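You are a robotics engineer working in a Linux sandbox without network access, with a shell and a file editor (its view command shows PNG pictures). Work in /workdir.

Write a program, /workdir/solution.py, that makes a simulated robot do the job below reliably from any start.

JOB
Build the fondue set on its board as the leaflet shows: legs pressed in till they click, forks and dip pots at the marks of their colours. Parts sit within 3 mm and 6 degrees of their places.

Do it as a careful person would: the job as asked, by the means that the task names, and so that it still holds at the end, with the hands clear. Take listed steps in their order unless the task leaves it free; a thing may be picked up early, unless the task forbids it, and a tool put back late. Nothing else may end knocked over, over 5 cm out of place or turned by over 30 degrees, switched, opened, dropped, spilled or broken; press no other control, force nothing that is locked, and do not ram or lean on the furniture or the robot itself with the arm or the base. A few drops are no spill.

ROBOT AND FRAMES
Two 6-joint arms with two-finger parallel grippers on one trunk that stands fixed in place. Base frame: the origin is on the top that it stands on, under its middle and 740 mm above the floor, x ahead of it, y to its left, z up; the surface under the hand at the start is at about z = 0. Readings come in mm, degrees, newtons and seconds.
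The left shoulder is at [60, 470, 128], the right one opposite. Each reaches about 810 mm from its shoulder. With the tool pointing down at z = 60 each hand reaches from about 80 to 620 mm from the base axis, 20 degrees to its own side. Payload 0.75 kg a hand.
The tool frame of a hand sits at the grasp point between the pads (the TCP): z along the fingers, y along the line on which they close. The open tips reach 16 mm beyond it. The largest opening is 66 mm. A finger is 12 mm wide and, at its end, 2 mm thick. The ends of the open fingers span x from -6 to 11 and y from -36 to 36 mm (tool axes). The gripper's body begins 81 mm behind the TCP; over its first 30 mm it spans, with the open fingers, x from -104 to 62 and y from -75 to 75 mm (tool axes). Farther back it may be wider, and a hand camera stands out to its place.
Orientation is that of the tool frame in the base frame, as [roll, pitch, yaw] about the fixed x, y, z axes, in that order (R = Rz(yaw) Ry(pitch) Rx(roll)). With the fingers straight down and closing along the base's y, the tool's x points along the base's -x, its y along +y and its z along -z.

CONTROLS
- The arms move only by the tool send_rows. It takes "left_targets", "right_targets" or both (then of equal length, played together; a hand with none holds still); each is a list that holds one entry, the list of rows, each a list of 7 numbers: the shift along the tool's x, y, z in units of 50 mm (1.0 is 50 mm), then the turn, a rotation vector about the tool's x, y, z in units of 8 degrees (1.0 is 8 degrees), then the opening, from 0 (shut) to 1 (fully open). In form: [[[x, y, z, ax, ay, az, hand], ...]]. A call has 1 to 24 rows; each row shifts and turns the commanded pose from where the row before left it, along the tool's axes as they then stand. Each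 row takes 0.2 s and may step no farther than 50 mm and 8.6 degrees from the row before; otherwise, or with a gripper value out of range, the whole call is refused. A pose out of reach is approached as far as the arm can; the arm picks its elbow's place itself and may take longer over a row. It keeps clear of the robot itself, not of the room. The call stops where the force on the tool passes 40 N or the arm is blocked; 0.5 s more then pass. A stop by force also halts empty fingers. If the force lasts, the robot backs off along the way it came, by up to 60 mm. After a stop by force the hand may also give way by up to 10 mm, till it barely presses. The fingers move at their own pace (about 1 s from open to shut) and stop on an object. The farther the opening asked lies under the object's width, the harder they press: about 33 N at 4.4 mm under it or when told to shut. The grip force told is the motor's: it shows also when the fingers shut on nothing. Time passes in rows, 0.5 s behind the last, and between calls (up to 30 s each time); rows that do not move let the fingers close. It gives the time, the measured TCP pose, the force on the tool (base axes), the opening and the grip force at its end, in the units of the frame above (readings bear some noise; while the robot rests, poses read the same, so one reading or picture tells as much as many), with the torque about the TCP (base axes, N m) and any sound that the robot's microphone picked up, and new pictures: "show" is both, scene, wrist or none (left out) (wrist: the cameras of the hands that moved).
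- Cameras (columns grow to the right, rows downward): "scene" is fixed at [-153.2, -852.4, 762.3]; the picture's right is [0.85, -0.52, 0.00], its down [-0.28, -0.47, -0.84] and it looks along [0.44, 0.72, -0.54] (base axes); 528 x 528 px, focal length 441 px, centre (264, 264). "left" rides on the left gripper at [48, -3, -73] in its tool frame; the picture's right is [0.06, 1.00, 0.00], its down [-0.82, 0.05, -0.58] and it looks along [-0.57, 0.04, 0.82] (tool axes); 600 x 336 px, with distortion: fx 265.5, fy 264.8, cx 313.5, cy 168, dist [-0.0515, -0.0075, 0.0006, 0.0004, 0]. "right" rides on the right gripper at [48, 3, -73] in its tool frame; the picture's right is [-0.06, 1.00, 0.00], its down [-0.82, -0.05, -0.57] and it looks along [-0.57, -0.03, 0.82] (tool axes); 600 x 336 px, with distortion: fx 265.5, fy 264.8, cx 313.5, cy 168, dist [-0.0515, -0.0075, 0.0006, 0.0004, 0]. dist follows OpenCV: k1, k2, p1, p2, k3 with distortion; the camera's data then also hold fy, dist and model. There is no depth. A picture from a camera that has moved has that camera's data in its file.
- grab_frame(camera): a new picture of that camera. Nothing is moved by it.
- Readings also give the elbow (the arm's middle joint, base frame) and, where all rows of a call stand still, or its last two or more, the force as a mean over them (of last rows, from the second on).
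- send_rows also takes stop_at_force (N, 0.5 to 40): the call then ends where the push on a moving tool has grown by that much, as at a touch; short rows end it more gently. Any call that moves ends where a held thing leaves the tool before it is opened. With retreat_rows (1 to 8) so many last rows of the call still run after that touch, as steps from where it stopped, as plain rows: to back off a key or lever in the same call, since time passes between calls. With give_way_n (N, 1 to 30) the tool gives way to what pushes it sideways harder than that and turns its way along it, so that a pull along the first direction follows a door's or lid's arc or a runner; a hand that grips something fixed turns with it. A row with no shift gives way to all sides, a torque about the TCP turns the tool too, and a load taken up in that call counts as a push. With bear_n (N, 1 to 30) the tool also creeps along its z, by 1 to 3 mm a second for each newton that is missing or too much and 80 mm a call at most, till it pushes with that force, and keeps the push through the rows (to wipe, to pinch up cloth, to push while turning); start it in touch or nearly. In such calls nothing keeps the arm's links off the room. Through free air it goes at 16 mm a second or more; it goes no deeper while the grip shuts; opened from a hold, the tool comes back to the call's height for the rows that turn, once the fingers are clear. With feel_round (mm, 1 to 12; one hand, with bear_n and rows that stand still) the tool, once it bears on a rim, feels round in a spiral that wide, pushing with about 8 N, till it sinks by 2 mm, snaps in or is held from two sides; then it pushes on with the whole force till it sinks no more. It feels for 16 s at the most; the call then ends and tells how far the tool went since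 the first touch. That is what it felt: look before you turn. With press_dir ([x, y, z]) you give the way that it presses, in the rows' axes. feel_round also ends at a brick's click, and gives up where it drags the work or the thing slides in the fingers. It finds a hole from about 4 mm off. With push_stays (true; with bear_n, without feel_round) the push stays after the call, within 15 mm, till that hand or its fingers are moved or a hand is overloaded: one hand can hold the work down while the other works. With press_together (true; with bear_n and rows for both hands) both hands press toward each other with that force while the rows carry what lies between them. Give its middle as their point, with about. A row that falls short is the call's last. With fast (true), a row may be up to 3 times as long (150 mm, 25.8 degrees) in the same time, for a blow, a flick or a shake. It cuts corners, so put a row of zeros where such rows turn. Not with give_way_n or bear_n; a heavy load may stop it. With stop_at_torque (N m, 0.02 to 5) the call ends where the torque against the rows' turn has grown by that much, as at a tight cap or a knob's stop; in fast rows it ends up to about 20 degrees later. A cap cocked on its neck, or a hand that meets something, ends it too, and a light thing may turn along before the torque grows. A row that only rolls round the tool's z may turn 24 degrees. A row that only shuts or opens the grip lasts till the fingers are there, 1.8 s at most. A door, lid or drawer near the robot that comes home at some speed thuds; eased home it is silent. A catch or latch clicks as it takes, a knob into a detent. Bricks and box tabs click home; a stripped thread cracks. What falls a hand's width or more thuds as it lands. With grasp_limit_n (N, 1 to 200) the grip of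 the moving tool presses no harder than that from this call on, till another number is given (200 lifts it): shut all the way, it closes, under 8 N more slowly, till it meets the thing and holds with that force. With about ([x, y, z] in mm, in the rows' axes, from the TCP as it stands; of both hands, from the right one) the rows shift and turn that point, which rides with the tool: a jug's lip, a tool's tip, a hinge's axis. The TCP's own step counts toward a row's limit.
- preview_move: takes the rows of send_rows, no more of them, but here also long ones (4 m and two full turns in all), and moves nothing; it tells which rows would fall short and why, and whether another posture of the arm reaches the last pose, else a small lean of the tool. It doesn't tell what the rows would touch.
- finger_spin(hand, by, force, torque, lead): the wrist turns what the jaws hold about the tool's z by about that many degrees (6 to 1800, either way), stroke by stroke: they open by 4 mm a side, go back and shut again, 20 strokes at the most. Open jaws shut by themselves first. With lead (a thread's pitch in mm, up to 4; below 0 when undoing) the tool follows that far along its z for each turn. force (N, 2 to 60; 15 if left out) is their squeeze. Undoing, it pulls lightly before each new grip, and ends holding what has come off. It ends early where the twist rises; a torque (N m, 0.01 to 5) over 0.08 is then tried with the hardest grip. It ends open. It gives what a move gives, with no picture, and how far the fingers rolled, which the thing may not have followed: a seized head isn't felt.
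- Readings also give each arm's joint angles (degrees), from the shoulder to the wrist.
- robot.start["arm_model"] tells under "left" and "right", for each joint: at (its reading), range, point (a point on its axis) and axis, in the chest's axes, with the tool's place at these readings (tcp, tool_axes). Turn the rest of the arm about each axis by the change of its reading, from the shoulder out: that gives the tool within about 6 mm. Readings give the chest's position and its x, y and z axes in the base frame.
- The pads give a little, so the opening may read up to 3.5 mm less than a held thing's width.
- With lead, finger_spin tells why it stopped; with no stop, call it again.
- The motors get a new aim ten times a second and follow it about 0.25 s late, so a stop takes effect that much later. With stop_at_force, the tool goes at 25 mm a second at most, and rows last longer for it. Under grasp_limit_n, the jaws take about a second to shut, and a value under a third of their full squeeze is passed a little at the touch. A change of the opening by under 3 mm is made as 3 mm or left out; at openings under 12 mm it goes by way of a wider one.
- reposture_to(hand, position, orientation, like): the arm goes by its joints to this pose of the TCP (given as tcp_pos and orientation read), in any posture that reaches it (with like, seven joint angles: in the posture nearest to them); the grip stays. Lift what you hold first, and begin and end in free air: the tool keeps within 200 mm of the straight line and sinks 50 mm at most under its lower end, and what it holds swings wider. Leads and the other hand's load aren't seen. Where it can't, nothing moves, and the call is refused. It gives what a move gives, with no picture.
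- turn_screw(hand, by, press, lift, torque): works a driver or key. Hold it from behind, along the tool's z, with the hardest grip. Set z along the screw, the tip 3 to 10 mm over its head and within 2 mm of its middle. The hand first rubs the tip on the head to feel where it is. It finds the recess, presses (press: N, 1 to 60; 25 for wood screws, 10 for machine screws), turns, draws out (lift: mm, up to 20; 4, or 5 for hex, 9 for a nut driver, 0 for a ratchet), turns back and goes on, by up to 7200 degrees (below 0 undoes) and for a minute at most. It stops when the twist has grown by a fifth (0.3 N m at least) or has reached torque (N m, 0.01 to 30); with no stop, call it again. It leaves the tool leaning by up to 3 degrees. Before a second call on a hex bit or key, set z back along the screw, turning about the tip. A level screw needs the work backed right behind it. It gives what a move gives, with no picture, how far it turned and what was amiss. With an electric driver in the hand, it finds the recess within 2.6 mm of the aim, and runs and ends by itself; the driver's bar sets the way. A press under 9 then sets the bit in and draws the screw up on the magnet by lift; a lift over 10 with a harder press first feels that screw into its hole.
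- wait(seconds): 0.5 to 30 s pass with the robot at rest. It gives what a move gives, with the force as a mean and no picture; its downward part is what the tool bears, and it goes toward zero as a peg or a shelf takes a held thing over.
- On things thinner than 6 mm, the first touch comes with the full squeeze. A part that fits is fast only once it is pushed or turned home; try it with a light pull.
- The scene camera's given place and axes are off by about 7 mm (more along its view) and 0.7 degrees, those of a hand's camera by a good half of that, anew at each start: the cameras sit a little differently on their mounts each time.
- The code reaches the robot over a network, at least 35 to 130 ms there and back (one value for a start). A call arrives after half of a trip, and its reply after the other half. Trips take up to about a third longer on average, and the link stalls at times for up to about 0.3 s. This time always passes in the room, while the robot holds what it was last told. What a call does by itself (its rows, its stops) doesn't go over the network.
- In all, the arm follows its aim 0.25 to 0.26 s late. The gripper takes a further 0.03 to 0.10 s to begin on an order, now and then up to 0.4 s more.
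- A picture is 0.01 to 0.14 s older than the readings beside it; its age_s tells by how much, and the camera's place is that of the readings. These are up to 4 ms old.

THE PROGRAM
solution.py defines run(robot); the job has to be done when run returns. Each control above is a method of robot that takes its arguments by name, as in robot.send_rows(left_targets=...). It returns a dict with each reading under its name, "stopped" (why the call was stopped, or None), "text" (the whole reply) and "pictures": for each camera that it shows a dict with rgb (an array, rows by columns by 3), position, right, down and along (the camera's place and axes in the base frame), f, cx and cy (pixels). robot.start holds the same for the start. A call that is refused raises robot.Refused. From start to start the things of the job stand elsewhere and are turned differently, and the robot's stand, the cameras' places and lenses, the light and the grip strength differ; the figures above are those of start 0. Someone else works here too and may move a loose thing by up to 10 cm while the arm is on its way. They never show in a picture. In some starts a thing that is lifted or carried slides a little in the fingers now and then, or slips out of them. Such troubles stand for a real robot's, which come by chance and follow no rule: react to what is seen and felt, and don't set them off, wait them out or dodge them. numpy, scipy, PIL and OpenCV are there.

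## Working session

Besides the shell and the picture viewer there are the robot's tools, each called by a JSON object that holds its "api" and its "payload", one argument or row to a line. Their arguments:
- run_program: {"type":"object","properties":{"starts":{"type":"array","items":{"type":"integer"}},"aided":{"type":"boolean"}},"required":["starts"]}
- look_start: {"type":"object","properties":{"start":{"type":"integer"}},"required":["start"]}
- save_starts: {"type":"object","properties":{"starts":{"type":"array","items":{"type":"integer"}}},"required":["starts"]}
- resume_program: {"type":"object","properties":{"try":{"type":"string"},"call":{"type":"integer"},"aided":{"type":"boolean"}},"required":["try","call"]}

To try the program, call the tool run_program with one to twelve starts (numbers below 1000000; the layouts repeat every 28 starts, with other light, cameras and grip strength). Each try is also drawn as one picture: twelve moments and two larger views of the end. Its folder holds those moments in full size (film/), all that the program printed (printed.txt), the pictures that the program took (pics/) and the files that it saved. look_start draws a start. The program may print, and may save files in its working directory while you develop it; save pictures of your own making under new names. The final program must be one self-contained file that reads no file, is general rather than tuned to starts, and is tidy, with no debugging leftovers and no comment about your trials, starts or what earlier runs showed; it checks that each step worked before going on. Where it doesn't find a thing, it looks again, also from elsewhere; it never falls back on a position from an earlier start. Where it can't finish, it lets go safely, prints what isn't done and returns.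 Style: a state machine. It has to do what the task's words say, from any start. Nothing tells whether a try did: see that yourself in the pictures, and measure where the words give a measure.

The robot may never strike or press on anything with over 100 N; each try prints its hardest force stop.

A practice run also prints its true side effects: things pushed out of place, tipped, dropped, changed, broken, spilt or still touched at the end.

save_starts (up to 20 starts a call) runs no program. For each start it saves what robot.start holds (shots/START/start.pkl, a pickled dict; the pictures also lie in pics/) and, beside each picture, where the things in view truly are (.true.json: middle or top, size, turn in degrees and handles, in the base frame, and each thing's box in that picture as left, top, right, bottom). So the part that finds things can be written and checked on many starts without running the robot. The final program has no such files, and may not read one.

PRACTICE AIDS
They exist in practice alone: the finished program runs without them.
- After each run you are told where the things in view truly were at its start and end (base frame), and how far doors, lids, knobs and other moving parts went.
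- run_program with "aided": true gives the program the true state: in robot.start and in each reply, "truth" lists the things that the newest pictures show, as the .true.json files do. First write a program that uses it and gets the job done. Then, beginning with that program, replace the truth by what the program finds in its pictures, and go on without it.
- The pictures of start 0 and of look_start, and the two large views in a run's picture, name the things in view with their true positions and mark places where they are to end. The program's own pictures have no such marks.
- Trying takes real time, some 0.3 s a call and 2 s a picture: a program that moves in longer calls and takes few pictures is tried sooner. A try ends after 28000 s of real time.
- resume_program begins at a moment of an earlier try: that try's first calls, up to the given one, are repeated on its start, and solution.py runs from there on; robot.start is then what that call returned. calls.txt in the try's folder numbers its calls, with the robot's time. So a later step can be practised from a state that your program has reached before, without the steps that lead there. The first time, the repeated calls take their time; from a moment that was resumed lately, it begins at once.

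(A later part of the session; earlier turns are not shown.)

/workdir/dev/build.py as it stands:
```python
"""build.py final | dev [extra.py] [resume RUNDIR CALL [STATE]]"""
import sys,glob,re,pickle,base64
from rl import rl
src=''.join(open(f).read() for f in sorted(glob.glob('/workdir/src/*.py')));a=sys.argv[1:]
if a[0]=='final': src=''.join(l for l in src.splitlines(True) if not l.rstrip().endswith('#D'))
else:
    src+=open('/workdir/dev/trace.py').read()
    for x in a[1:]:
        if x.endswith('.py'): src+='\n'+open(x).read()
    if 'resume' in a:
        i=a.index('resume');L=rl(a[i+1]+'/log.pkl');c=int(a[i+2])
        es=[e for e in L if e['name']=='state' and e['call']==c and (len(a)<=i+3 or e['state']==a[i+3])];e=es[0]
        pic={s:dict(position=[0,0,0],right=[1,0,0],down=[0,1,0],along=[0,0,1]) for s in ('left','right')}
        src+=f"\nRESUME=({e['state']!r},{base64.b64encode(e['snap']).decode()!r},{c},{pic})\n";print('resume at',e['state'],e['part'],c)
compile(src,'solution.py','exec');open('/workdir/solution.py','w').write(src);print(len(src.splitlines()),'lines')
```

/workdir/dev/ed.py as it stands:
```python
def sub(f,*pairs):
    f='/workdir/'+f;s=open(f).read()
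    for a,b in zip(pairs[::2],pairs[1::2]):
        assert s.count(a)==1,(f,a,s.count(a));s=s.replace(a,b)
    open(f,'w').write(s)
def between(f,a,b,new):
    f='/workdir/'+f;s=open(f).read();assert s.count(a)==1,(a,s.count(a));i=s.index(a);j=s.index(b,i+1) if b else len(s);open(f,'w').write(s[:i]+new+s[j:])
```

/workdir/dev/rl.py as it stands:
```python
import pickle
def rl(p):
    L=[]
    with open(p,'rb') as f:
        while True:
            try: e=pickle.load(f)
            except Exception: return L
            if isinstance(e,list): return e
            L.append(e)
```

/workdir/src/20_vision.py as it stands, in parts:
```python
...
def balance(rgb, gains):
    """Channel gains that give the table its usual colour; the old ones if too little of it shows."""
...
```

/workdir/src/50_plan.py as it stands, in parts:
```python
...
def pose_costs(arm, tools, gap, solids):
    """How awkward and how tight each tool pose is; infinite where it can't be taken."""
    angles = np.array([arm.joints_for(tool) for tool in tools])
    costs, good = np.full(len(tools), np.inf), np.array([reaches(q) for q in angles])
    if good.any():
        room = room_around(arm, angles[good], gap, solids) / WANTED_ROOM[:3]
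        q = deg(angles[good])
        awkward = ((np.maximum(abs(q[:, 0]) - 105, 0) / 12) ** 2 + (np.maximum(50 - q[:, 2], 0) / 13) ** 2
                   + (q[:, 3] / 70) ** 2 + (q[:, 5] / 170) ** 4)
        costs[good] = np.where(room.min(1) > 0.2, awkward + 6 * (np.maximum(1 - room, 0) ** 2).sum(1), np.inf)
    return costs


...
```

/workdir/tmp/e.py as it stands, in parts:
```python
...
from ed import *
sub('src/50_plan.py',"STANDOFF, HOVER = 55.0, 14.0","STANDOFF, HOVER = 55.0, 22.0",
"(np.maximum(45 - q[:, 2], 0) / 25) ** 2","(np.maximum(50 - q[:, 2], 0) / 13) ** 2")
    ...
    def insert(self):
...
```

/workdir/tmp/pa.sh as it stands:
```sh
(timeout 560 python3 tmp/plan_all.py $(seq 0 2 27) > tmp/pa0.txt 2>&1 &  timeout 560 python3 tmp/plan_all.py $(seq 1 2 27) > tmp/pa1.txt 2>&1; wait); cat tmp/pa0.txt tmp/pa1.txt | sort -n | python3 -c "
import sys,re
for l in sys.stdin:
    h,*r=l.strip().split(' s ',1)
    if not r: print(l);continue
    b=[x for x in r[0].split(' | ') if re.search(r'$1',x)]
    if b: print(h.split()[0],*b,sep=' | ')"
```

```bash
cd /workdir && export OMP_NUM_THREADS=1 OPENBLAS_NUM_THREADS=1 && python3 - <<'EOF'
import sys; sys.path.insert(0,'dev')
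from ed import *
sub('src/50_plan.py',
'''                   + (q[:, 3] / 70) ** 2 + (q[:, 5] / 170) ** 4)
''','''                   + np.maximum(36 - q[:, 2], 0) ** 2 + (q[:, 3] / 70) ** 2 + (q[:, 5] / 170) ** 4)
''')
EOF
bash tmp/pa.sh 'X|NOP'; cat tmp/pa0.txt tmp/pa1.txt | sort -n > tmp/pa_after.txt; python3 - <<'EOF'
for a,b in zip(open('/workdir/tmp/pa_before.txt'),open('/workdir/tmp/pa_after.txt')):
    n=a.split()[0];a=a.strip().split(' s ',1)[1].split(' | ');b=b.strip().split(' s ',1)[1].split(' | ')
    for x,y in zip(a,b):
        if x!=y: print(n,x,' -> ',y)
EOF
```

```text
1 lid R35:4  ->  lid R5:6@[-200,-40,0](s0)L5:0
1 blt R5:1(s0)  ->  blt R5:1
1 puk L5:0(s0)  ->  puk L5:0
6 whk L21:2  ->  whk L30:2(s0)
7 le2 L36:5  ->  le2 L36:9@[0,135,119]R10:0
7 grk L13:2  ->  grk L21:2
7 yek L13:0  ->  yek L13:0(s1)
11 lid R35:2  ->  lid R5:6@[-200,-40,0]L5:0
16 bur L5:4  ->  bur L15:4
16 snr L15:4  ->  snr L15:4(s1)
18 snr L15:6  ->  snr R25:9@[-160,-40,0]R5:2
19 lid R35:3  ->  lid R15:6@[-240,0,0]L5:0
22 pot R20:4  ->  pot R0:6@[-200,-40,0]L0:0(s1)
25 lid R35:3  ->  lid R5:6@[-200,-40,0]L5:0
```

```bash
cd /workdir && export OMP_NUM_THREADS=1 OPENBLAS_NUM_THREADS=1 && python3 - <<'EOF'
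import sys; sys.path.insert(0,'dev')
from ed import *
sub('src/50_plan.py',
'''                   + np.maximum(36 - q[:, 2], 0) ** 2 + (q[:, 3] / 70) ** 2 + (q[:, 5] / 170) ** 4)
''','''                   + (q[:, 3] / 70) ** 2 + (q[:, 5] / 170) ** 4)
''')
EOF
python3 dev/build.py final && cmp solution.py tmp/final_v1.py && cmp solution.py runs/030_start200/solution.py && echo same
```

```text
1840 lines
same
```

{"api": "run_program", "payload": {
  "starts": [208,209,210,211,212,213,214,215]
}}

```text
start 208: the program ran to its end; ended at 1118 s after 704 calls; force stops 0; side effects: none; picture: runs/033_start208/film.png
truly, at the start (base frame, mm): red fondue fork middle [414.0, 464.0, 106.0], turned -73.0 degrees; yellow fondue fork middle [450.0, 517.0, 106.0], turned -73.0 degrees; green fondue fork middle [462.0, 478.0, 106.0], turned -73.0 degrees; blue fondue fork middle [355.0, 488.0, 106.0], turned -73.0 degrees; white fondue fork middle [366.0, 450.0, 106.0], turned -73.0 degrees; purple fondue fork middle [403.0, 502.0, 106.0], turned -73.0 degrees; trivet ring middle [263.0, 261.0, 21.0], turned -99.0 degrees; spirit burner middle [553.0, 238.0, 18.0], turned 6.0 degrees; brass snuffer middle [420.0, 217.0, 12.0], turned -8.0 degrees; fondue pot middle [347.0, -522.0, 32.0], turned -164.0 degrees; fondue pot lid middle [542.0, -407.0, 20.0], turned -62.0 degrees; green dip pot middle [521.0, -236.0, 19.0], turned -73.0 degrees; yellow dip pot middle [168.0, -311.0, 19.0], turned 88.0 degrees; blue dip pot middle [347.0, -311.0, 19.0], turned 178.0 degrees; burner stand leg middle [369.0, 405.0, 53.0], turned -73.0 degrees; burner stand leg middle [427.0, 422.0, 53.0], turned -73.0 degrees
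truly, at the end (base frame, mm): red fondue fork middle [270.0, 125.0, 109.0], turned -165.0 degrees; yellow fondue fork middle [320.0, 125.0, 109.0], turned -179.0 degrees; green fondue fork middle [371.0, 124.0, 109.0], turned 121.0 degrees; blue fondue fork middle [270.0, 84.0, 109.0], turned -134.0 degrees; white fondue fork middle [321.0, 84.0, 109.0], turned 165.0 degrees; purple fondue fork middle [370.0, 84.0, 109.0], turned -44.0 degrees; trivet ring middle [320.0, -49.0, 96.0], turned -90.0 degrees; spirit burner middle [319.0, -50.0, 29.0], turned -51.0 degrees; brass snuffer middle [319.0, -49.0, 52.0], turned -8.0 degrees; fondue pot middle [350.0, -49.0, 124.0], turned -88.0 degrees; fondue pot lid middle [320.0, -51.0, 168.0], turned -18.0 degrees; green dip pot middle [253.0, -206.0, 30.0], turned -123.0 degrees; yellow dip pot middle [320.0, -206.0, 30.0], turned 86.0 degrees; blue dip pot middle [388.0, -204.0, 30.0], turned -175.0 degrees; burner stand leg middle [287.0, 7.0, 56.0], turned -136.0 degrees; burner stand leg middle [287.0, -107.0, 56.0], turned 120.0 degrees
Trouble with the pot: not seated.
Trouble with the yellow dip pot: not where it was.

start 209: the program ran to its end; ended at 1216 s after 727 calls; force stops 0; side effects: none; picture: runs/033_start209/film.png
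truly, at the start (base frame, mm): red fondue fork middle [367.0, 466.0, 106.0], turned -112.0 degrees; yellow fondue fork middle [428.0, 485.0, 106.0], turned -112.0 degrees; green fondue fork middle [413.0, 447.0, 106.0], turned -112.0 degrees; blue fondue fork middle [335.0, 522.0, 106.0], turned -112.0 degrees; white fondue fork middle [320.0, 485.0, 106.0], turned -112.0 degrees; purple fondue fork middle [382.0, 503.0, 106.0], turned -112.0 degrees; trivet ring middle [138.0, 258.0, 21.0], turned -97.0 degrees; spirit burner middle [379.0, 222.0, 18.0], turned 160.0 degrees; brass snuffer middle [563.0, 294.0, 12.0], turned -153.0 degrees; fondue pot middle [254.0, -527.0, 32.0], turned 113.0 degrees; fondue pot lid middle [499.0, -473.0, 20.0], turned -89.0 degrees; green dip pot middle [342.0, -358.0, 19.0], turned 29.0 degrees; yellow dip pot middle [74.0, -290.0, 19.0], turned -151.0 degrees; blue dip pot middle [195.0, -321.0, 19.0], turned 25.0 degrees; burner stand leg middle [295.0, 447.0, 53.0], turned -112.0 degrees; burner stand leg middle [350.0, 425.0, 53.0], turned -112.0 degrees
truly, at the end (base frame, mm): red fondue fork middle [220.0, 125.0, 109.0], turned 166.0 degrees; yellow fondue fork middle [270.0, 124.0, 109.0], turned 168.0 degrees; green fondue fork middle [321.0, 125.0, 109.0], turned 105.0 degrees; blue fondue fork middle [221.0, 85.0, 109.0], turned -149.0 degrees; white fondue fork middle [271.0, 85.0, 109.0], turned 136.0 degrees; purple fondue fork middle [320.0, 85.0, 109.0], turned 135.0 degrees; trivet ring middle [269.0, -50.0, 96.0], turned -90.0 degrees; spirit burner middle [270.0, -51.0, 29.0], turned 132.0 degrees; brass snuffer middle [269.0, -50.0, 52.0], turned 132.0 degrees; fondue pot middle [298.0, -49.0, 124.0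], turned -90.0 degrees; fondue pot lid middle [270.0, -51.0, 168.0], turned -28.0 degrees; green dip pot middle [203.0, -205.0, 30.0], turned 30.0 degrees; yellow dip pot middle [271.0, -205.0, 30.0], turned 179.0 degrees; blue dip pot middle [338.0, -204.0, 30.0], turned 47.0 degrees; burner stand leg middle [237.0, 7.0, 56.0], turned -138.0 degrees; burner stand leg middle [237.0, -107.0, 56.0], turned 104.0 degrees
Trouble with the snuffer: not where it was.
Stopped in LIFT: stopped in row 7 (left hand): the held thing left the tool; the commanded pose is now the measured one
Trouble with the trivet ring: stopped.
Trouble with the pot: not seated.
Trouble with the pot: not seated.
Trouble with the pot: not seated.

start 210: the program ran to its end; ended at 1180 s after 723 calls; force stops 0; side effects: none; picture: runs/033_start210/film.png
truly, at the start (base frame, mm): red fondue fork middle [235.0, 678.0, 106.0], turned -86.0 degrees; yellow fondue fork middle [283.0, 722.0, 106.0], turned -86.0 degrees; green fondue fork middle [285.0, 682.0, 106.0], turned -86.0 degrees; blue fondue fork middle [183.0, 715.0, 106.0], turned -86.0 degrees; white fondue fork middle [185.0, 675.0, 106.0], turned -86.0 degrees; purple fondue fork middle [233.0, 718.0, 106.0], turned -86.0 degrees; trivet ring middle [246.0, 507.0, 21.0], turned -91.0 degrees; spirit burner middle [434.0, 203.0, 18.0], turned -125.0 degrees; brass snuffer middle [519.0, 555.0, 12.0], turned -36.0 degrees; fondue pot middle [130.0, -273.0, 32.0], turned 46.0 degrees; fondue pot lid middle [456.0, -198.0, 20.0], turned -177.0 degrees; green dip pot middle [301.0, -114.0, 19.0], turned -88.0 degrees; yellow dip pot middle [81.0, -93.0, 19.0], turned -149.0 degrees; blue dip pot middle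 [218.0, -79.0, 19.0], turned 161.0 degrees; burner stand leg middle [178.0, 631.0, 53.0], turned -86.0 degrees; burner stand leg middle [238.0, 634.0, 53.0], turned -86.0 degrees
truly, at the end (base frame, mm): red fondue fork middle [220.0, 374.0, 109.0], turned 120.0 degrees; yellow fondue fork middle [271.0, 375.0, 109.0], turned 119.0 degrees; green fondue fork middle [321.0, 375.0, 109.0], turned 120.0 degrees; blue fondue fork middle [221.0, 335.0, 109.0], turned 164.0 degrees; white fondue fork middle [271.0, 336.0, 109.0], turned 166.0 degrees; purple fondue fork middle [321.0, 335.0, 109.0], turned 151.0 degrees; trivet ring middle [270.0, 200.0, 96.0], turned 150.0 degrees; spirit burner middle [269.0, 199.0, 29.0], turned -160.0 degrees; fondue pot middle [299.0, 200.0, 124.0], turned -89.0 degrees; fondue pot lid middle [270.0, 200.0, 168.0], turned -115.0 degrees; green dip pot middle [203.0, 46.0, 30.0], turned -110.0 degrees; yellow dip pot middle [270.0, 44.0, 30.0], turned 150.0 degrees; blue dip pot middle [338.0, 45.0, 30.0], turned -173.0 degrees; burner stand leg middle [237.0, 143.0, 56.0], turned 118.0 degrees; ring rest middle [245.0, 520.0, 9.0], turned -82.0 degrees; fork drying rack middle [235.0, 680.0, 64.0], turned -86.0 degrees
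Stopped in CARRY: stopped in row 14 (left hand): the held thing left the tool; the commanded pose is now the measured one
Trouble with the trivet ring: stopped.

start 211: the program ran to its end; ended at 1193 s after 708 calls; force stops 0; side effects: none; picture: runs/033_start211/film.png
truly, at the start (base frame, mm): red fondue fork middle [287.0, 646.0, 106.0], turned -70.0 degrees; yellow fondue fork middle [320.0, 700.0, 106.0], turned -70.0 degrees; green fondue fork middle [334.0, 663.0, 106.0], turned -70.0 degrees; blue fondue fork middle [226.0, 666.0, 106.0], turned -70.0 degrees; white fondue fork middle [240.0, 629.0, 106.0], turned -70.0 degrees; purple fondue fork middle [273.0, 683.0, 106.0], turned -70.0 degrees; trivet ring middle [323.0, 458.0, 21.0], turned -93.0 degrees; spirit burner middle [492.0, 292.0, 18.0], turned -111.0 degrees; brass snuffer middle [493.0, 602.0, 12.0], turned -161.0 degrees; fondue pot middle [205.0, -318.0, 32.0], turned -178.0 degrees; fondue pot lid middle [583.0, -261.0, 20.0], turned -178.0 degrees; green dip pot middle [366.0, -187.0, 19.0], turned -55.0 degrees; yellow dip pot middle [153.0, -73.0, 19.0], turned -180.0 degrees; blue dip pot middle [252.0, -151.0, 19.0], turned 38.0 degrees; burner stand leg middle [246.0, 584.0, 53.0], turned -70.0 degrees; burner stand leg middle [302.0, 604.0, 53.0], turned -70.0 degrees
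truly, at the end (base frame, mm): red fondue fork middle [270.0, 324.0, 109.0], turned 152.0 degrees; yellow fondue fork middle [320.0, 324.0, 109.0], turned 150.0 degrees; green fondue fork middle [371.0, 324.0, 109.0], turned 119.0 degrees; blue fondue fork middle [271.0, 284.0, 109.0], turned -165.0 degrees; white fondue fork middle [321.0, 284.0, 109.0], turned 159.0 degrees; purple fondue fork middle [370.0, 284.0, 109.0], turned -14.0 degrees; trivet ring middle [320.0, 150.0, 96.0], turned 149.0 degrees; spirit burner middle [321.0, 149.0, 29.0], turned -46.0 degrees; fondue pot middle [350.0, 150.0, 124.0], turned -91.0 degrees; fondue pot lid middle [320.0, 150.0, 168.0], turned -88.0 degrees; green dip pot middle [251.0, -6.0, 30.0], turned -91.0 degrees; yellow dip pot middle [320.0, -5.0, 30.0], turned 149.0 degrees; blue dip pot middle [387.0, -6.0, 30.0], turned 37.0 degrees; burner stand leg middle [287.0, 93.0, 56.0], turned 127.0 degrees; fork drying rack middle [283.0, 647.0, 64.0], turned -71.0 degrees; ring rest middle [323.0, 458.0, 9.0], turned -93.0 degrees
Stopped in LIFT: stopped in row 8 (left hand): the held thing left the tool; the commanded pose is now the measured one
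Trouble with the burner: stopped.

start 212: the program ran to its end; ended at 1032 s after 618 calls; force stops 0; side effects: none; picture: runs/033_start212/film.png
truly, at the start (base frame, mm): red fondue fork middle [422.0, 445.0, 106.0], turned -106.0 degrees; yellow fondue fork middle [481.0, 470.0, 106.0], turned -106.0 degrees; green fondue fork middle [470.0, 431.0, 106.0], turned -106.0 degrees; blue fondue fork middle [385.0, 497.0, 106.0], turned -106.0 degrees; white fondue fork middle [374.0, 459.0, 106.0], turned -106.0 degrees; purple fondue fork middle [433.0, 483.0, 106.0], turned -106.0 degrees; trivet ring middle [256.0, 247.0, 21.0], turned -89.0 degrees; spirit burner middle [547.0, 254.0, 18.0], turned 108.0 degrees; brass snuffer middle [406.0, 284.0, 12.0], turned -3.0 degrees; fondue pot middle [288.0, -523.0, 32.0], turned 109.0 degrees; fondue pot lid middle [508.0, -510.0, 20.0], turned -110.0 degrees; green dip pot middle [519.0, -346.0, 19.0], turned 77.0 degrees; yellow dip pot middle [228.0, -318.0, 19.0], turned -99.0 degrees; blue dip pot middle [348.0, -341.0, 19.0], turned -107.0 degrees; burner stand leg middle [353.0, 419.0, 53.0], turned -106.0 degrees; burner stand leg middle [410.0, 403.0, 53.0], turned -106.0 degrees
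truly, at the end (base frame, mm): red fondue fork middle [270.0, 125.0, 109.0], turned 165.0 degrees; yellow fondue fork middle [320.0, 125.0, 109.0], turned 165.0 degrees; green fondue fork middle [371.0, 124.0, 109.0], turned 120.0 degrees; blue fondue fork middle [271.0, 85.0, 109.0], turned -150.0 degrees; white fondue fork middle [321.0, 84.0, 109.0], turned 135.0 degrees; purple fondue fork middle [371.0, 84.0, 109.0], turned -45.0 degrees; trivet ring middle [320.0, -50.0, 96.0], turned 30.0 degrees; spirit burner middle [319.0, -50.0, 29.0], turned 67.0 degrees; brass snuffer middle [318.0, -50.0, 52.0], turned -30.0 degrees; fondue pot middle [350.0, -50.0, 124.0], turned -90.0 degrees; fondue pot lid middle [319.0, -51.0, 168.0], turned -53.0 degrees; green dip pot middle [252.0, -204.0, 30.0], turned 99.0 degrees; yellow dip pot middle [321.0, -204.0, 30.0], turned -111.0 degrees; blue dip pot middle [388.0, -205.0, 30.0], turned -73.0 degrees; burner stand leg middle [287.0, 7.0, 56.0], turned -135.0 degrees; burner stand leg middle [287.0, -107.0, 56.0], turned 106.0 degrees
Trouble with the yellow dip pot: not where it was.

start 213: the program ran to its end; ended at 628 s after 273 calls; force stops 0; side effects: none; picture: runs/033_start213/film.png
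truly, at the start (base frame, mm): red fondue fork middle [339.0, 425.0, 106.0], turned -92.0 degrees; yellow fondue fork middle [390.0, 463.0, 106.0], turned -92.0 degrees; green fondue fork middle [389.0, 423.0, 106.0], turned -92.0 degrees; blue fondue fork middle [290.0, 467.0, 106.0], turned -92.0 degrees; white fondue fork middle [289.0, 427.0, 106.0], turned -92.0 degrees; purple fondue fork middle [340.0, 465.0, 106.0], turned -92.0 degrees; trivet ring middle [250.0, 255.0, 21.0], turned -101.0 degrees; spirit burner middle [437.0, 281.0, 18.0], turned -39.0 degrees; brass snuffer middle [585.0, 335.0, 12.0], turned -19.0 degrees; fondue pot middle [287.0, -533.0, 32.0], turned 51.0 degrees; fondue pot lid middle [577.0, -366.0, 20.0], turned -80.0 degrees; green dip pot middle [390.0, -305.0, 19.0], turned 35.0 degrees; yellow dip pot middle [82.0, -298.0, 19.0], turned 176.0 degrees; blue dip pot middle [191.0, -352.0, 19.0], turned 5.0 degrees; burner stand leg middle [277.0, 383.0, 53.0], turned -92.0 degrees; burner stand leg middle [337.0, 381.0, 53.0], turned -92.0 degrees
truly, at the end (base frame, mm): red fondue fork middle [339.0, 425.0, 106.0], turned -92.0 degrees; yellow fondue fork middle [390.0, 463.0, 106.0], turned -92.0 degrees; green fondue fork middle [389.0, 423.0, 106.0], turned -92.0 degrees; blue fondue fork middle [290.0, 467.0, 106.0], turned -92.0 degrees; white fondue fork middle [289.0, 427.0, 106.0], turned -92.0 degrees; purple fondue fork middle [340.0, 465.0, 106.0], turned -92.0 degrees; trivet ring middle [250.0, 255.0, 21.0], turned -101.0 degrees; spirit burner middle [437.0, 281.0, 18.0], turned -39.0 degrees; brass snuffer middle [585.0, 335.0, 12.0], turned -19.0 degrees; fondue pot middle [287.0, -533.0, 32.0], turned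 51.0 degrees; fondue pot lid middle [577.0, -366.0, 20.0], turned -80.0 degrees; green dip pot middle [390.0, -305.0, 19.0], turned 35.0 degrees; yellow dip pot middle [82.0, -298.0, 19.0], turned 176.0 degrees; blue dip pot middle [191.0, -352.0, 19.0], turned 5.0 degrees; burner stand leg middle [397.0, 379.0, 53.0], turned -92.0 degrees; fork drying rack middle [339.0, 427.0, 64.0], turned -92.0 degrees
Not done: the burner isn't in its place.
Not done: the snuffer isn't in its place.
Not done: the leg 1 isn't in its place.
Not done: the leg 2 isn't in its place.
Not done: the leg 3 isn't in its place.
Not done: the trivet ring isn't in its place.
Not done: the pot isn't in its place.
Not done: the lid isn't in its place.
Not done: the blue dip pot isn't in its place.
Not done: the yellow dip pot isn't in its place.
Not done: the green dip pot isn't in its place.
Not done: the purple fork isn't in its place.
Not done: the white fork isn't in its place.
Not done: the blue fork isn't in its place.
Not done: the green fork isn't in its place.
Not done: the yellow fork isn't in its place.
Not done: the red fork isn't in its place.

start 214: the program ran to its end; ended at 1114 s after 635 calls; force stops 0; side effects: none; picture: runs/033_start214/film.png
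truly, at the start (base frame, mm): red fondue fork middle [422.0, 469.0, 106.0], turned -124.0 degrees; yellow fondue fork middle [486.0, 474.0, 106.0], turned -124.0 degrees; green fondue fork middle [464.0, 441.0, 106.0], turned -124.0 degrees; blue fondue fork middle [403.0, 530.0, 106.0], turned -124.0 degrees; white fondue fork middle [381.0, 497.0, 106.0], turned -124.0 degrees; purple fondue fork middle [444.0, 502.0, 106.0], turned -124.0 degrees; trivet ring middle [276.0, 265.0, 21.0], turned -92.0 degrees; spirit burner middle [540.0, 220.0, 18.0], turned -34.0 degrees; brass snuffer middle [493.0, 4.0, 12.0], turned 173.0 degrees; fondue pot middle [239.0, -516.0, 32.0], turned -4.0 degrees; fondue pot lid middle [577.0, -568.0, 20.0], turned -127.0 degrees; green dip pot middle [362.0, -417.0, 19.0], turned -56.0 degrees; yellow dip pot middle [34.0, -172.0, 19.0], turned -106.0 degrees; blue dip pot middle [126.0, -303.0, 19.0], turned -176.0 degrees; burner stand leg middle [348.0, 465.0, 53.0], turned -124.0 degrees; burner stand leg middle [398.0, 432.0, 53.0], turned -124.0 degrees
truly, at the end (base frame, mm): red fondue fork middle [270.0, 124.0, 109.0], turned 150.0 degrees; yellow fondue fork middle [320.0, 124.0, 109.0], turned 150.0 degrees; green fondue fork middle [371.0, 124.0, 109.0], turned 120.0 degrees; blue fondue fork middle [271.0, 84.0, 109.0], turned -165.0 degrees; white fondue fork middle [320.0, 84.0, 109.0], turned 134.0 degrees; purple fondue fork middle [371.0, 84.0, 109.0], turned -45.0 degrees; trivet ring middle [320.0, -50.0, 96.0], turned -91.0 degrees; spirit burner middle [319.0, -49.0, 29.0], turned -94.0 degrees; brass snuffer middle [320.0, -50.0, 52.0], turned 125.0 degrees; fondue pot middle [350.0, -50.0, 124.0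], turned -91.0 degrees; fondue pot lid middle [320.0, -49.0, 168.0], turned -78.0 degrees; green dip pot middle [252.0, -205.0, 30.0], turned -81.0 degrees; yellow dip pot middle [320.0, -206.0, 30.0], turned -135.0 degrees; blue dip pot middle [388.0, -205.0, 30.0], turned 143.0 degrees; burner stand leg middle [287.0, 7.0, 56.0], turned -139.0 degrees; burner stand leg middle [287.0, -107.0, 56.0], turned 108.0 degrees
Trouble with the snuffer: not seated.

start 215: the program ran to its end; ended at 1118 s after 686 calls; force stops 0; side effects: none; picture: runs/033_start215/film.png
truly, at the start (base frame, mm): red fondue fork middle [246.0, 663.0, 106.0], turned -67.0 degrees; yellow fondue fork middle [277.0, 719.0, 106.0], turned -67.0 degrees; green fondue fork middle [292.0, 682.0, 106.0], turned -67.0 degrees; blue fondue fork middle [185.0, 680.0, 106.0], turned -67.0 degrees; white fondue fork middle [200.0, 643.0, 106.0], turned -67.0 degrees; purple fondue fork middle [231.0, 700.0, 106.0], turned -67.0 degrees; trivet ring middle [384.0, 448.0, 21.0], turned -85.0 degrees; spirit burner middle [549.0, 483.0, 18.0], turned -158.0 degrees; brass snuffer middle [239.0, 510.0, 12.0], turned 57.0 degrees; fondue pot middle [230.0, -273.0, 32.0], turned 35.0 degrees; fondue pot lid middle [507.0, -326.0, 20.0], turned 156.0 degrees; green dip pot middle [476.0, -158.0, 19.0], turned 32.0 degrees; yellow dip pot middle [127.0, 0.0, 19.0], turned -73.0 degrees; blue dip pot middle [301.0, -100.0, 19.0], turned 93.0 degrees; burner stand leg middle [208.0, 599.0, 53.0], turned -67.0 degrees; burner stand leg middle [264.0, 622.0, 53.0], turned -67.0 degrees
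truly, at the end (base frame, mm): red fondue fork middle [270.0, 325.0, 109.0], turned 171.0 degrees; yellow fondue fork middle [320.0, 324.0, 109.0], turned 165.0 degrees; green fondue fork middle [371.0, 324.0, 109.0], turned 120.0 degrees; blue fondue fork middle [271.0, 285.0, 109.0], turned -149.0 degrees; white fondue fork middle [321.0, 284.0, 109.0], turned 135.0 degrees; purple fondue fork middle [370.0, 286.0, 109.0], turned -44.0 degrees; trivet ring middle [320.0, 150.0, 96.0], turned 150.0 degrees; fondue pot middle [350.0, 150.0, 124.0], turned -90.0 degrees; fondue pot lid middle [320.0, 150.0, 168.0], turned 170.0 degrees; green dip pot middle [252.0, -4.0, 30.0], turned 14.0 degrees; yellow dip pot middle [321.0, -4.0, 30.0], turned -57.0 degrees; blue dip pot middle [387.0, -6.0, 30.0], turned 109.0 degrees; burner stand leg middle [287.0, 207.0, 56.0], turned -136.0 degrees; fork drying rack middle [246.0, 665.0, 64.0], turned -67.0 degrees; ring rest middle [384.0, 448.0, 9.0], turned -85.0 degrees; fondue board middle [320.0, 150.0, 66.0], turned -90.0 degrees
```

```bash
cd /workdir; export OMP_NUM_THREADS=1 OPENBLAS_NUM_THREADS=1; cat runs/033_start213/printed.txt | head -3; ls runs/033_start213/pics/*.png | xargs -n1 basename | sed 's/.png//' | head -70 | tr '\n' ' '; python3 - <<'EOF'
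import cv2,numpy as np,glob
fs=[f for f in sorted(glob.glob('runs/033_start213/pics/*_left.png'))]
ims=[]
for f in fs[:24]:
    im=cv2.imread(f)[::-1,::-1].copy();im=cv2.resize(im,None,fx=.6,fy=.6,interpolation=cv2.INTER_AREA);cv2.putText(im,f[-12:-9],(4,16),0,.6,(0,255,255),2);ims.append(im)
cv2.imwrite('tmp/a.png',np.vstack([np.hstack(ims[k:k+4]) for k in range(0,20,4)]))
EOF
```

```text
Not done: the burner isn't in its place.
Not done: the snuffer isn't in its place.
Not done: the leg 1 isn't in its place.
000_left 000_right 000_scene 007_left 010_left 012_left 016_left 020_left 023_left 025_left 028_left 032_left 038_right 041_right 043_right 047_right 050_right 052_right 055_right 057_right 061_right 068_left 071_left 073_left 075_left 079_right 082_right 084_right 086_right 091_left 093_left 095_left 098_left 101_right 104_right 106_right 108_right 112_left 115_left 117_left 121_left 124_right 127_right 129_right 132_right 136_left 138_left 140_left 143_left 146_right 148_right 151_right 153_right 156_left 158_left 161_left 163_left 166_right 169_right 171_right 173_right 177_left 179_left 181_left 184_left 188_right 190_right 192_right 196_right 199_left 
```

View /workdir/tmp/a.png

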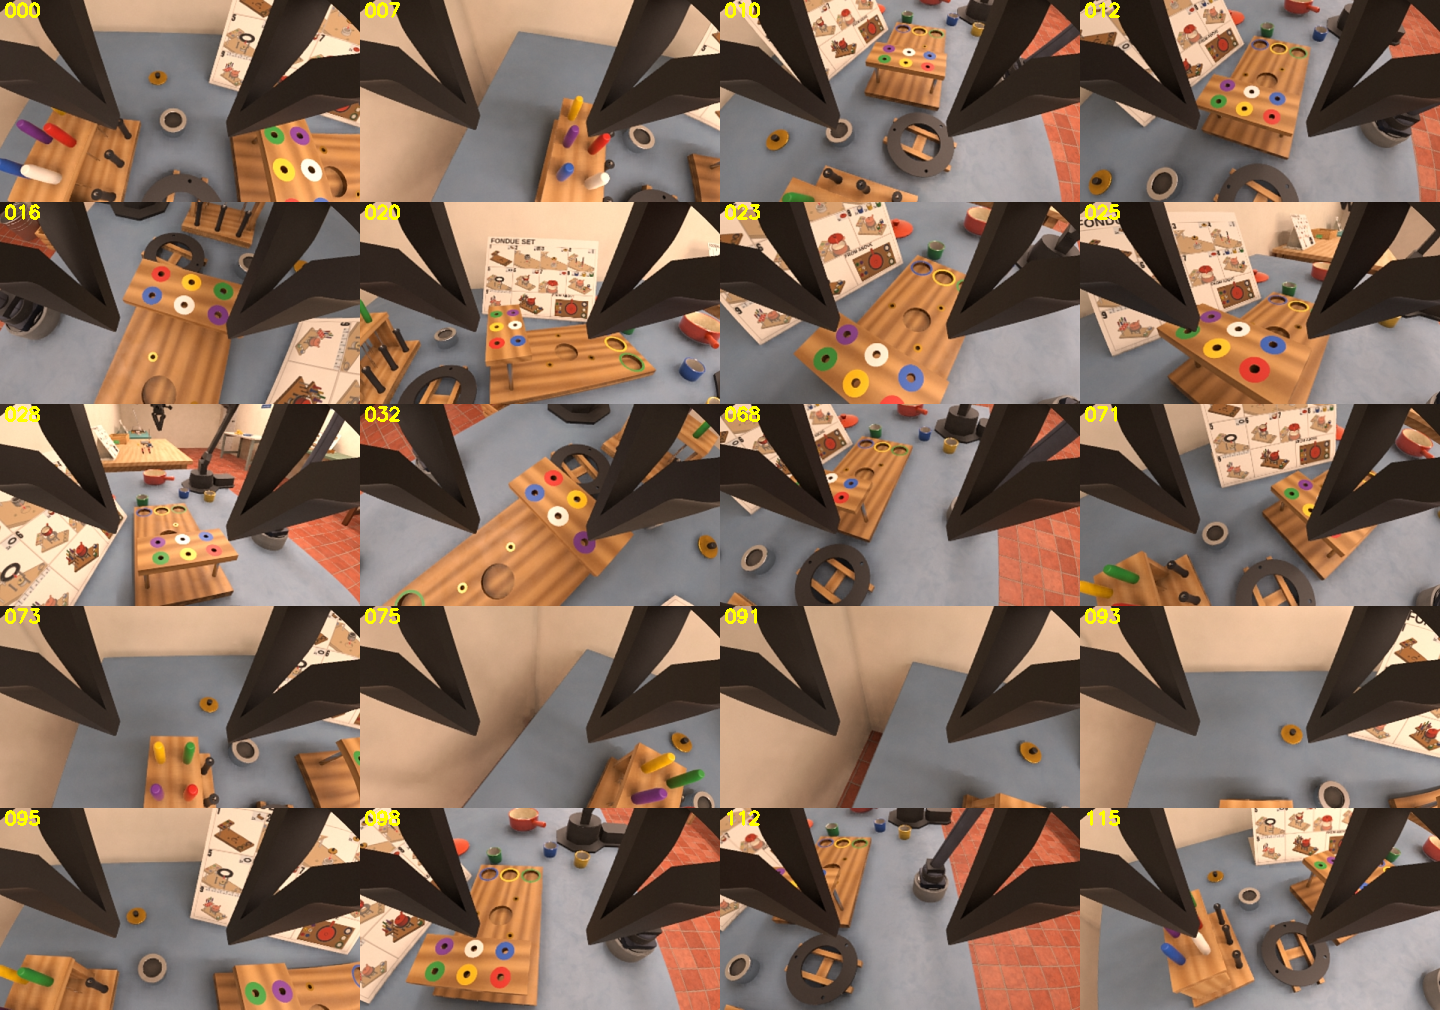

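```bash
cd /workdir && export OMP_NUM_THREADS=1 OPENBLAS_NUM_THREADS=1 && cat > tmp/bal.py <<'EOF'
import sys;sys.path.insert(0,'/workdir/dev')
from lib import *
def share(rgb):
    red,green,blue=np.moveaxis(rgb[::3,::3],-1,0)+1
    return ((blue>1.08*red)&(blue<1.65*red)&(green>55)&(abs(green/np.sqrt(red*blue)-1.02)<0.06)).mean()
for side in('left','right'):
    g=np.ones(3)
    for f in sorted(glob.glob(f'runs/033_start213/pics/*_{side}.png'))[1:15]:
        rgb=cv2.GaussianBlur(cv2.imread(f)[...,::-1].astype(np.float32),(0,0),.7);g=balance(rgb,g);print(f[-13:-4],f'{share(rgb):.2f}',g,end=' | ')
    print()
im=cv2.imread('runs/033_start213/pics/073_left.png')[::-1,::-1,::-1]
print('table',[im[y-4:y+4,x-4:x+4].reshape(-1,3).mean(0).round() for x,y in((280,130),(120,280),(450,310))],'wall',im[20:40,280:320].reshape(-1,3).mean(0).round())
EOF
python3 tmp/bal.py; ls shots | wc -l; du -sh shots; df -h /workdir | tail -1
```

```text
/007_left 0.00 [1. 1. 1.] | /010_left 0.00 [1. 1. 1.] | /012_left 0.00 [1. 1. 1.] | /016_left 0.00 [1. 1. 1.] | /020_left 0.00 [1. 1. 1.] | /023_left 0.00 [1. 1. 1.] | /025_left 0.00 [1. 1. 1.] | /028_left 0.00 [1. 1. 1.] | /032_left 0.00 [1. 1. 1.] | /068_left 0.00 [1. 1. 1.] | /071_left 0.00 [1. 1. 1.] | /073_left 0.00 [1. 1. 1.] | /075_left 0.00 [1. 1. 1.] | /091_left 0.00 [1. 1. 1.] | 
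038_right 0.34 [0.75 0.79 0.8 ] | 041_right 0.40 [0.73 0.77 0.78] | 043_right 0.31 [0.83 0.87 0.88] | 047_right 0.25 [0.72 0.78 0.79] | 050_right 0.37 [0.71 0.77 0.78] | 052_right 0.26 [0.75 0.79 0.79] | 055_right 0.29 [0.78 0.82 0.83] | 057_right 0.20 [0.84 0.89 0.89] | 061_right 0.27 [0.7  0.76 0.77] | 079_right 0.35 [0.74 0.78 0.79] | 082_right 0.40 [0.77 0.82 0.83] | 084_right 0.35 [0.73 0.77 0.78] | 086_right 0.31 [0.73 0.78 0.79] | 101_right 0.31 [0.71 0.75 0.76] | 
table [array([123., 123., 125.]), array([120., 119., 120.]), array([135., 131., 133.])] wall [226. 185. 151.]
30
88M	shots
/dev/vda        252G   12G   70G  14% /
```

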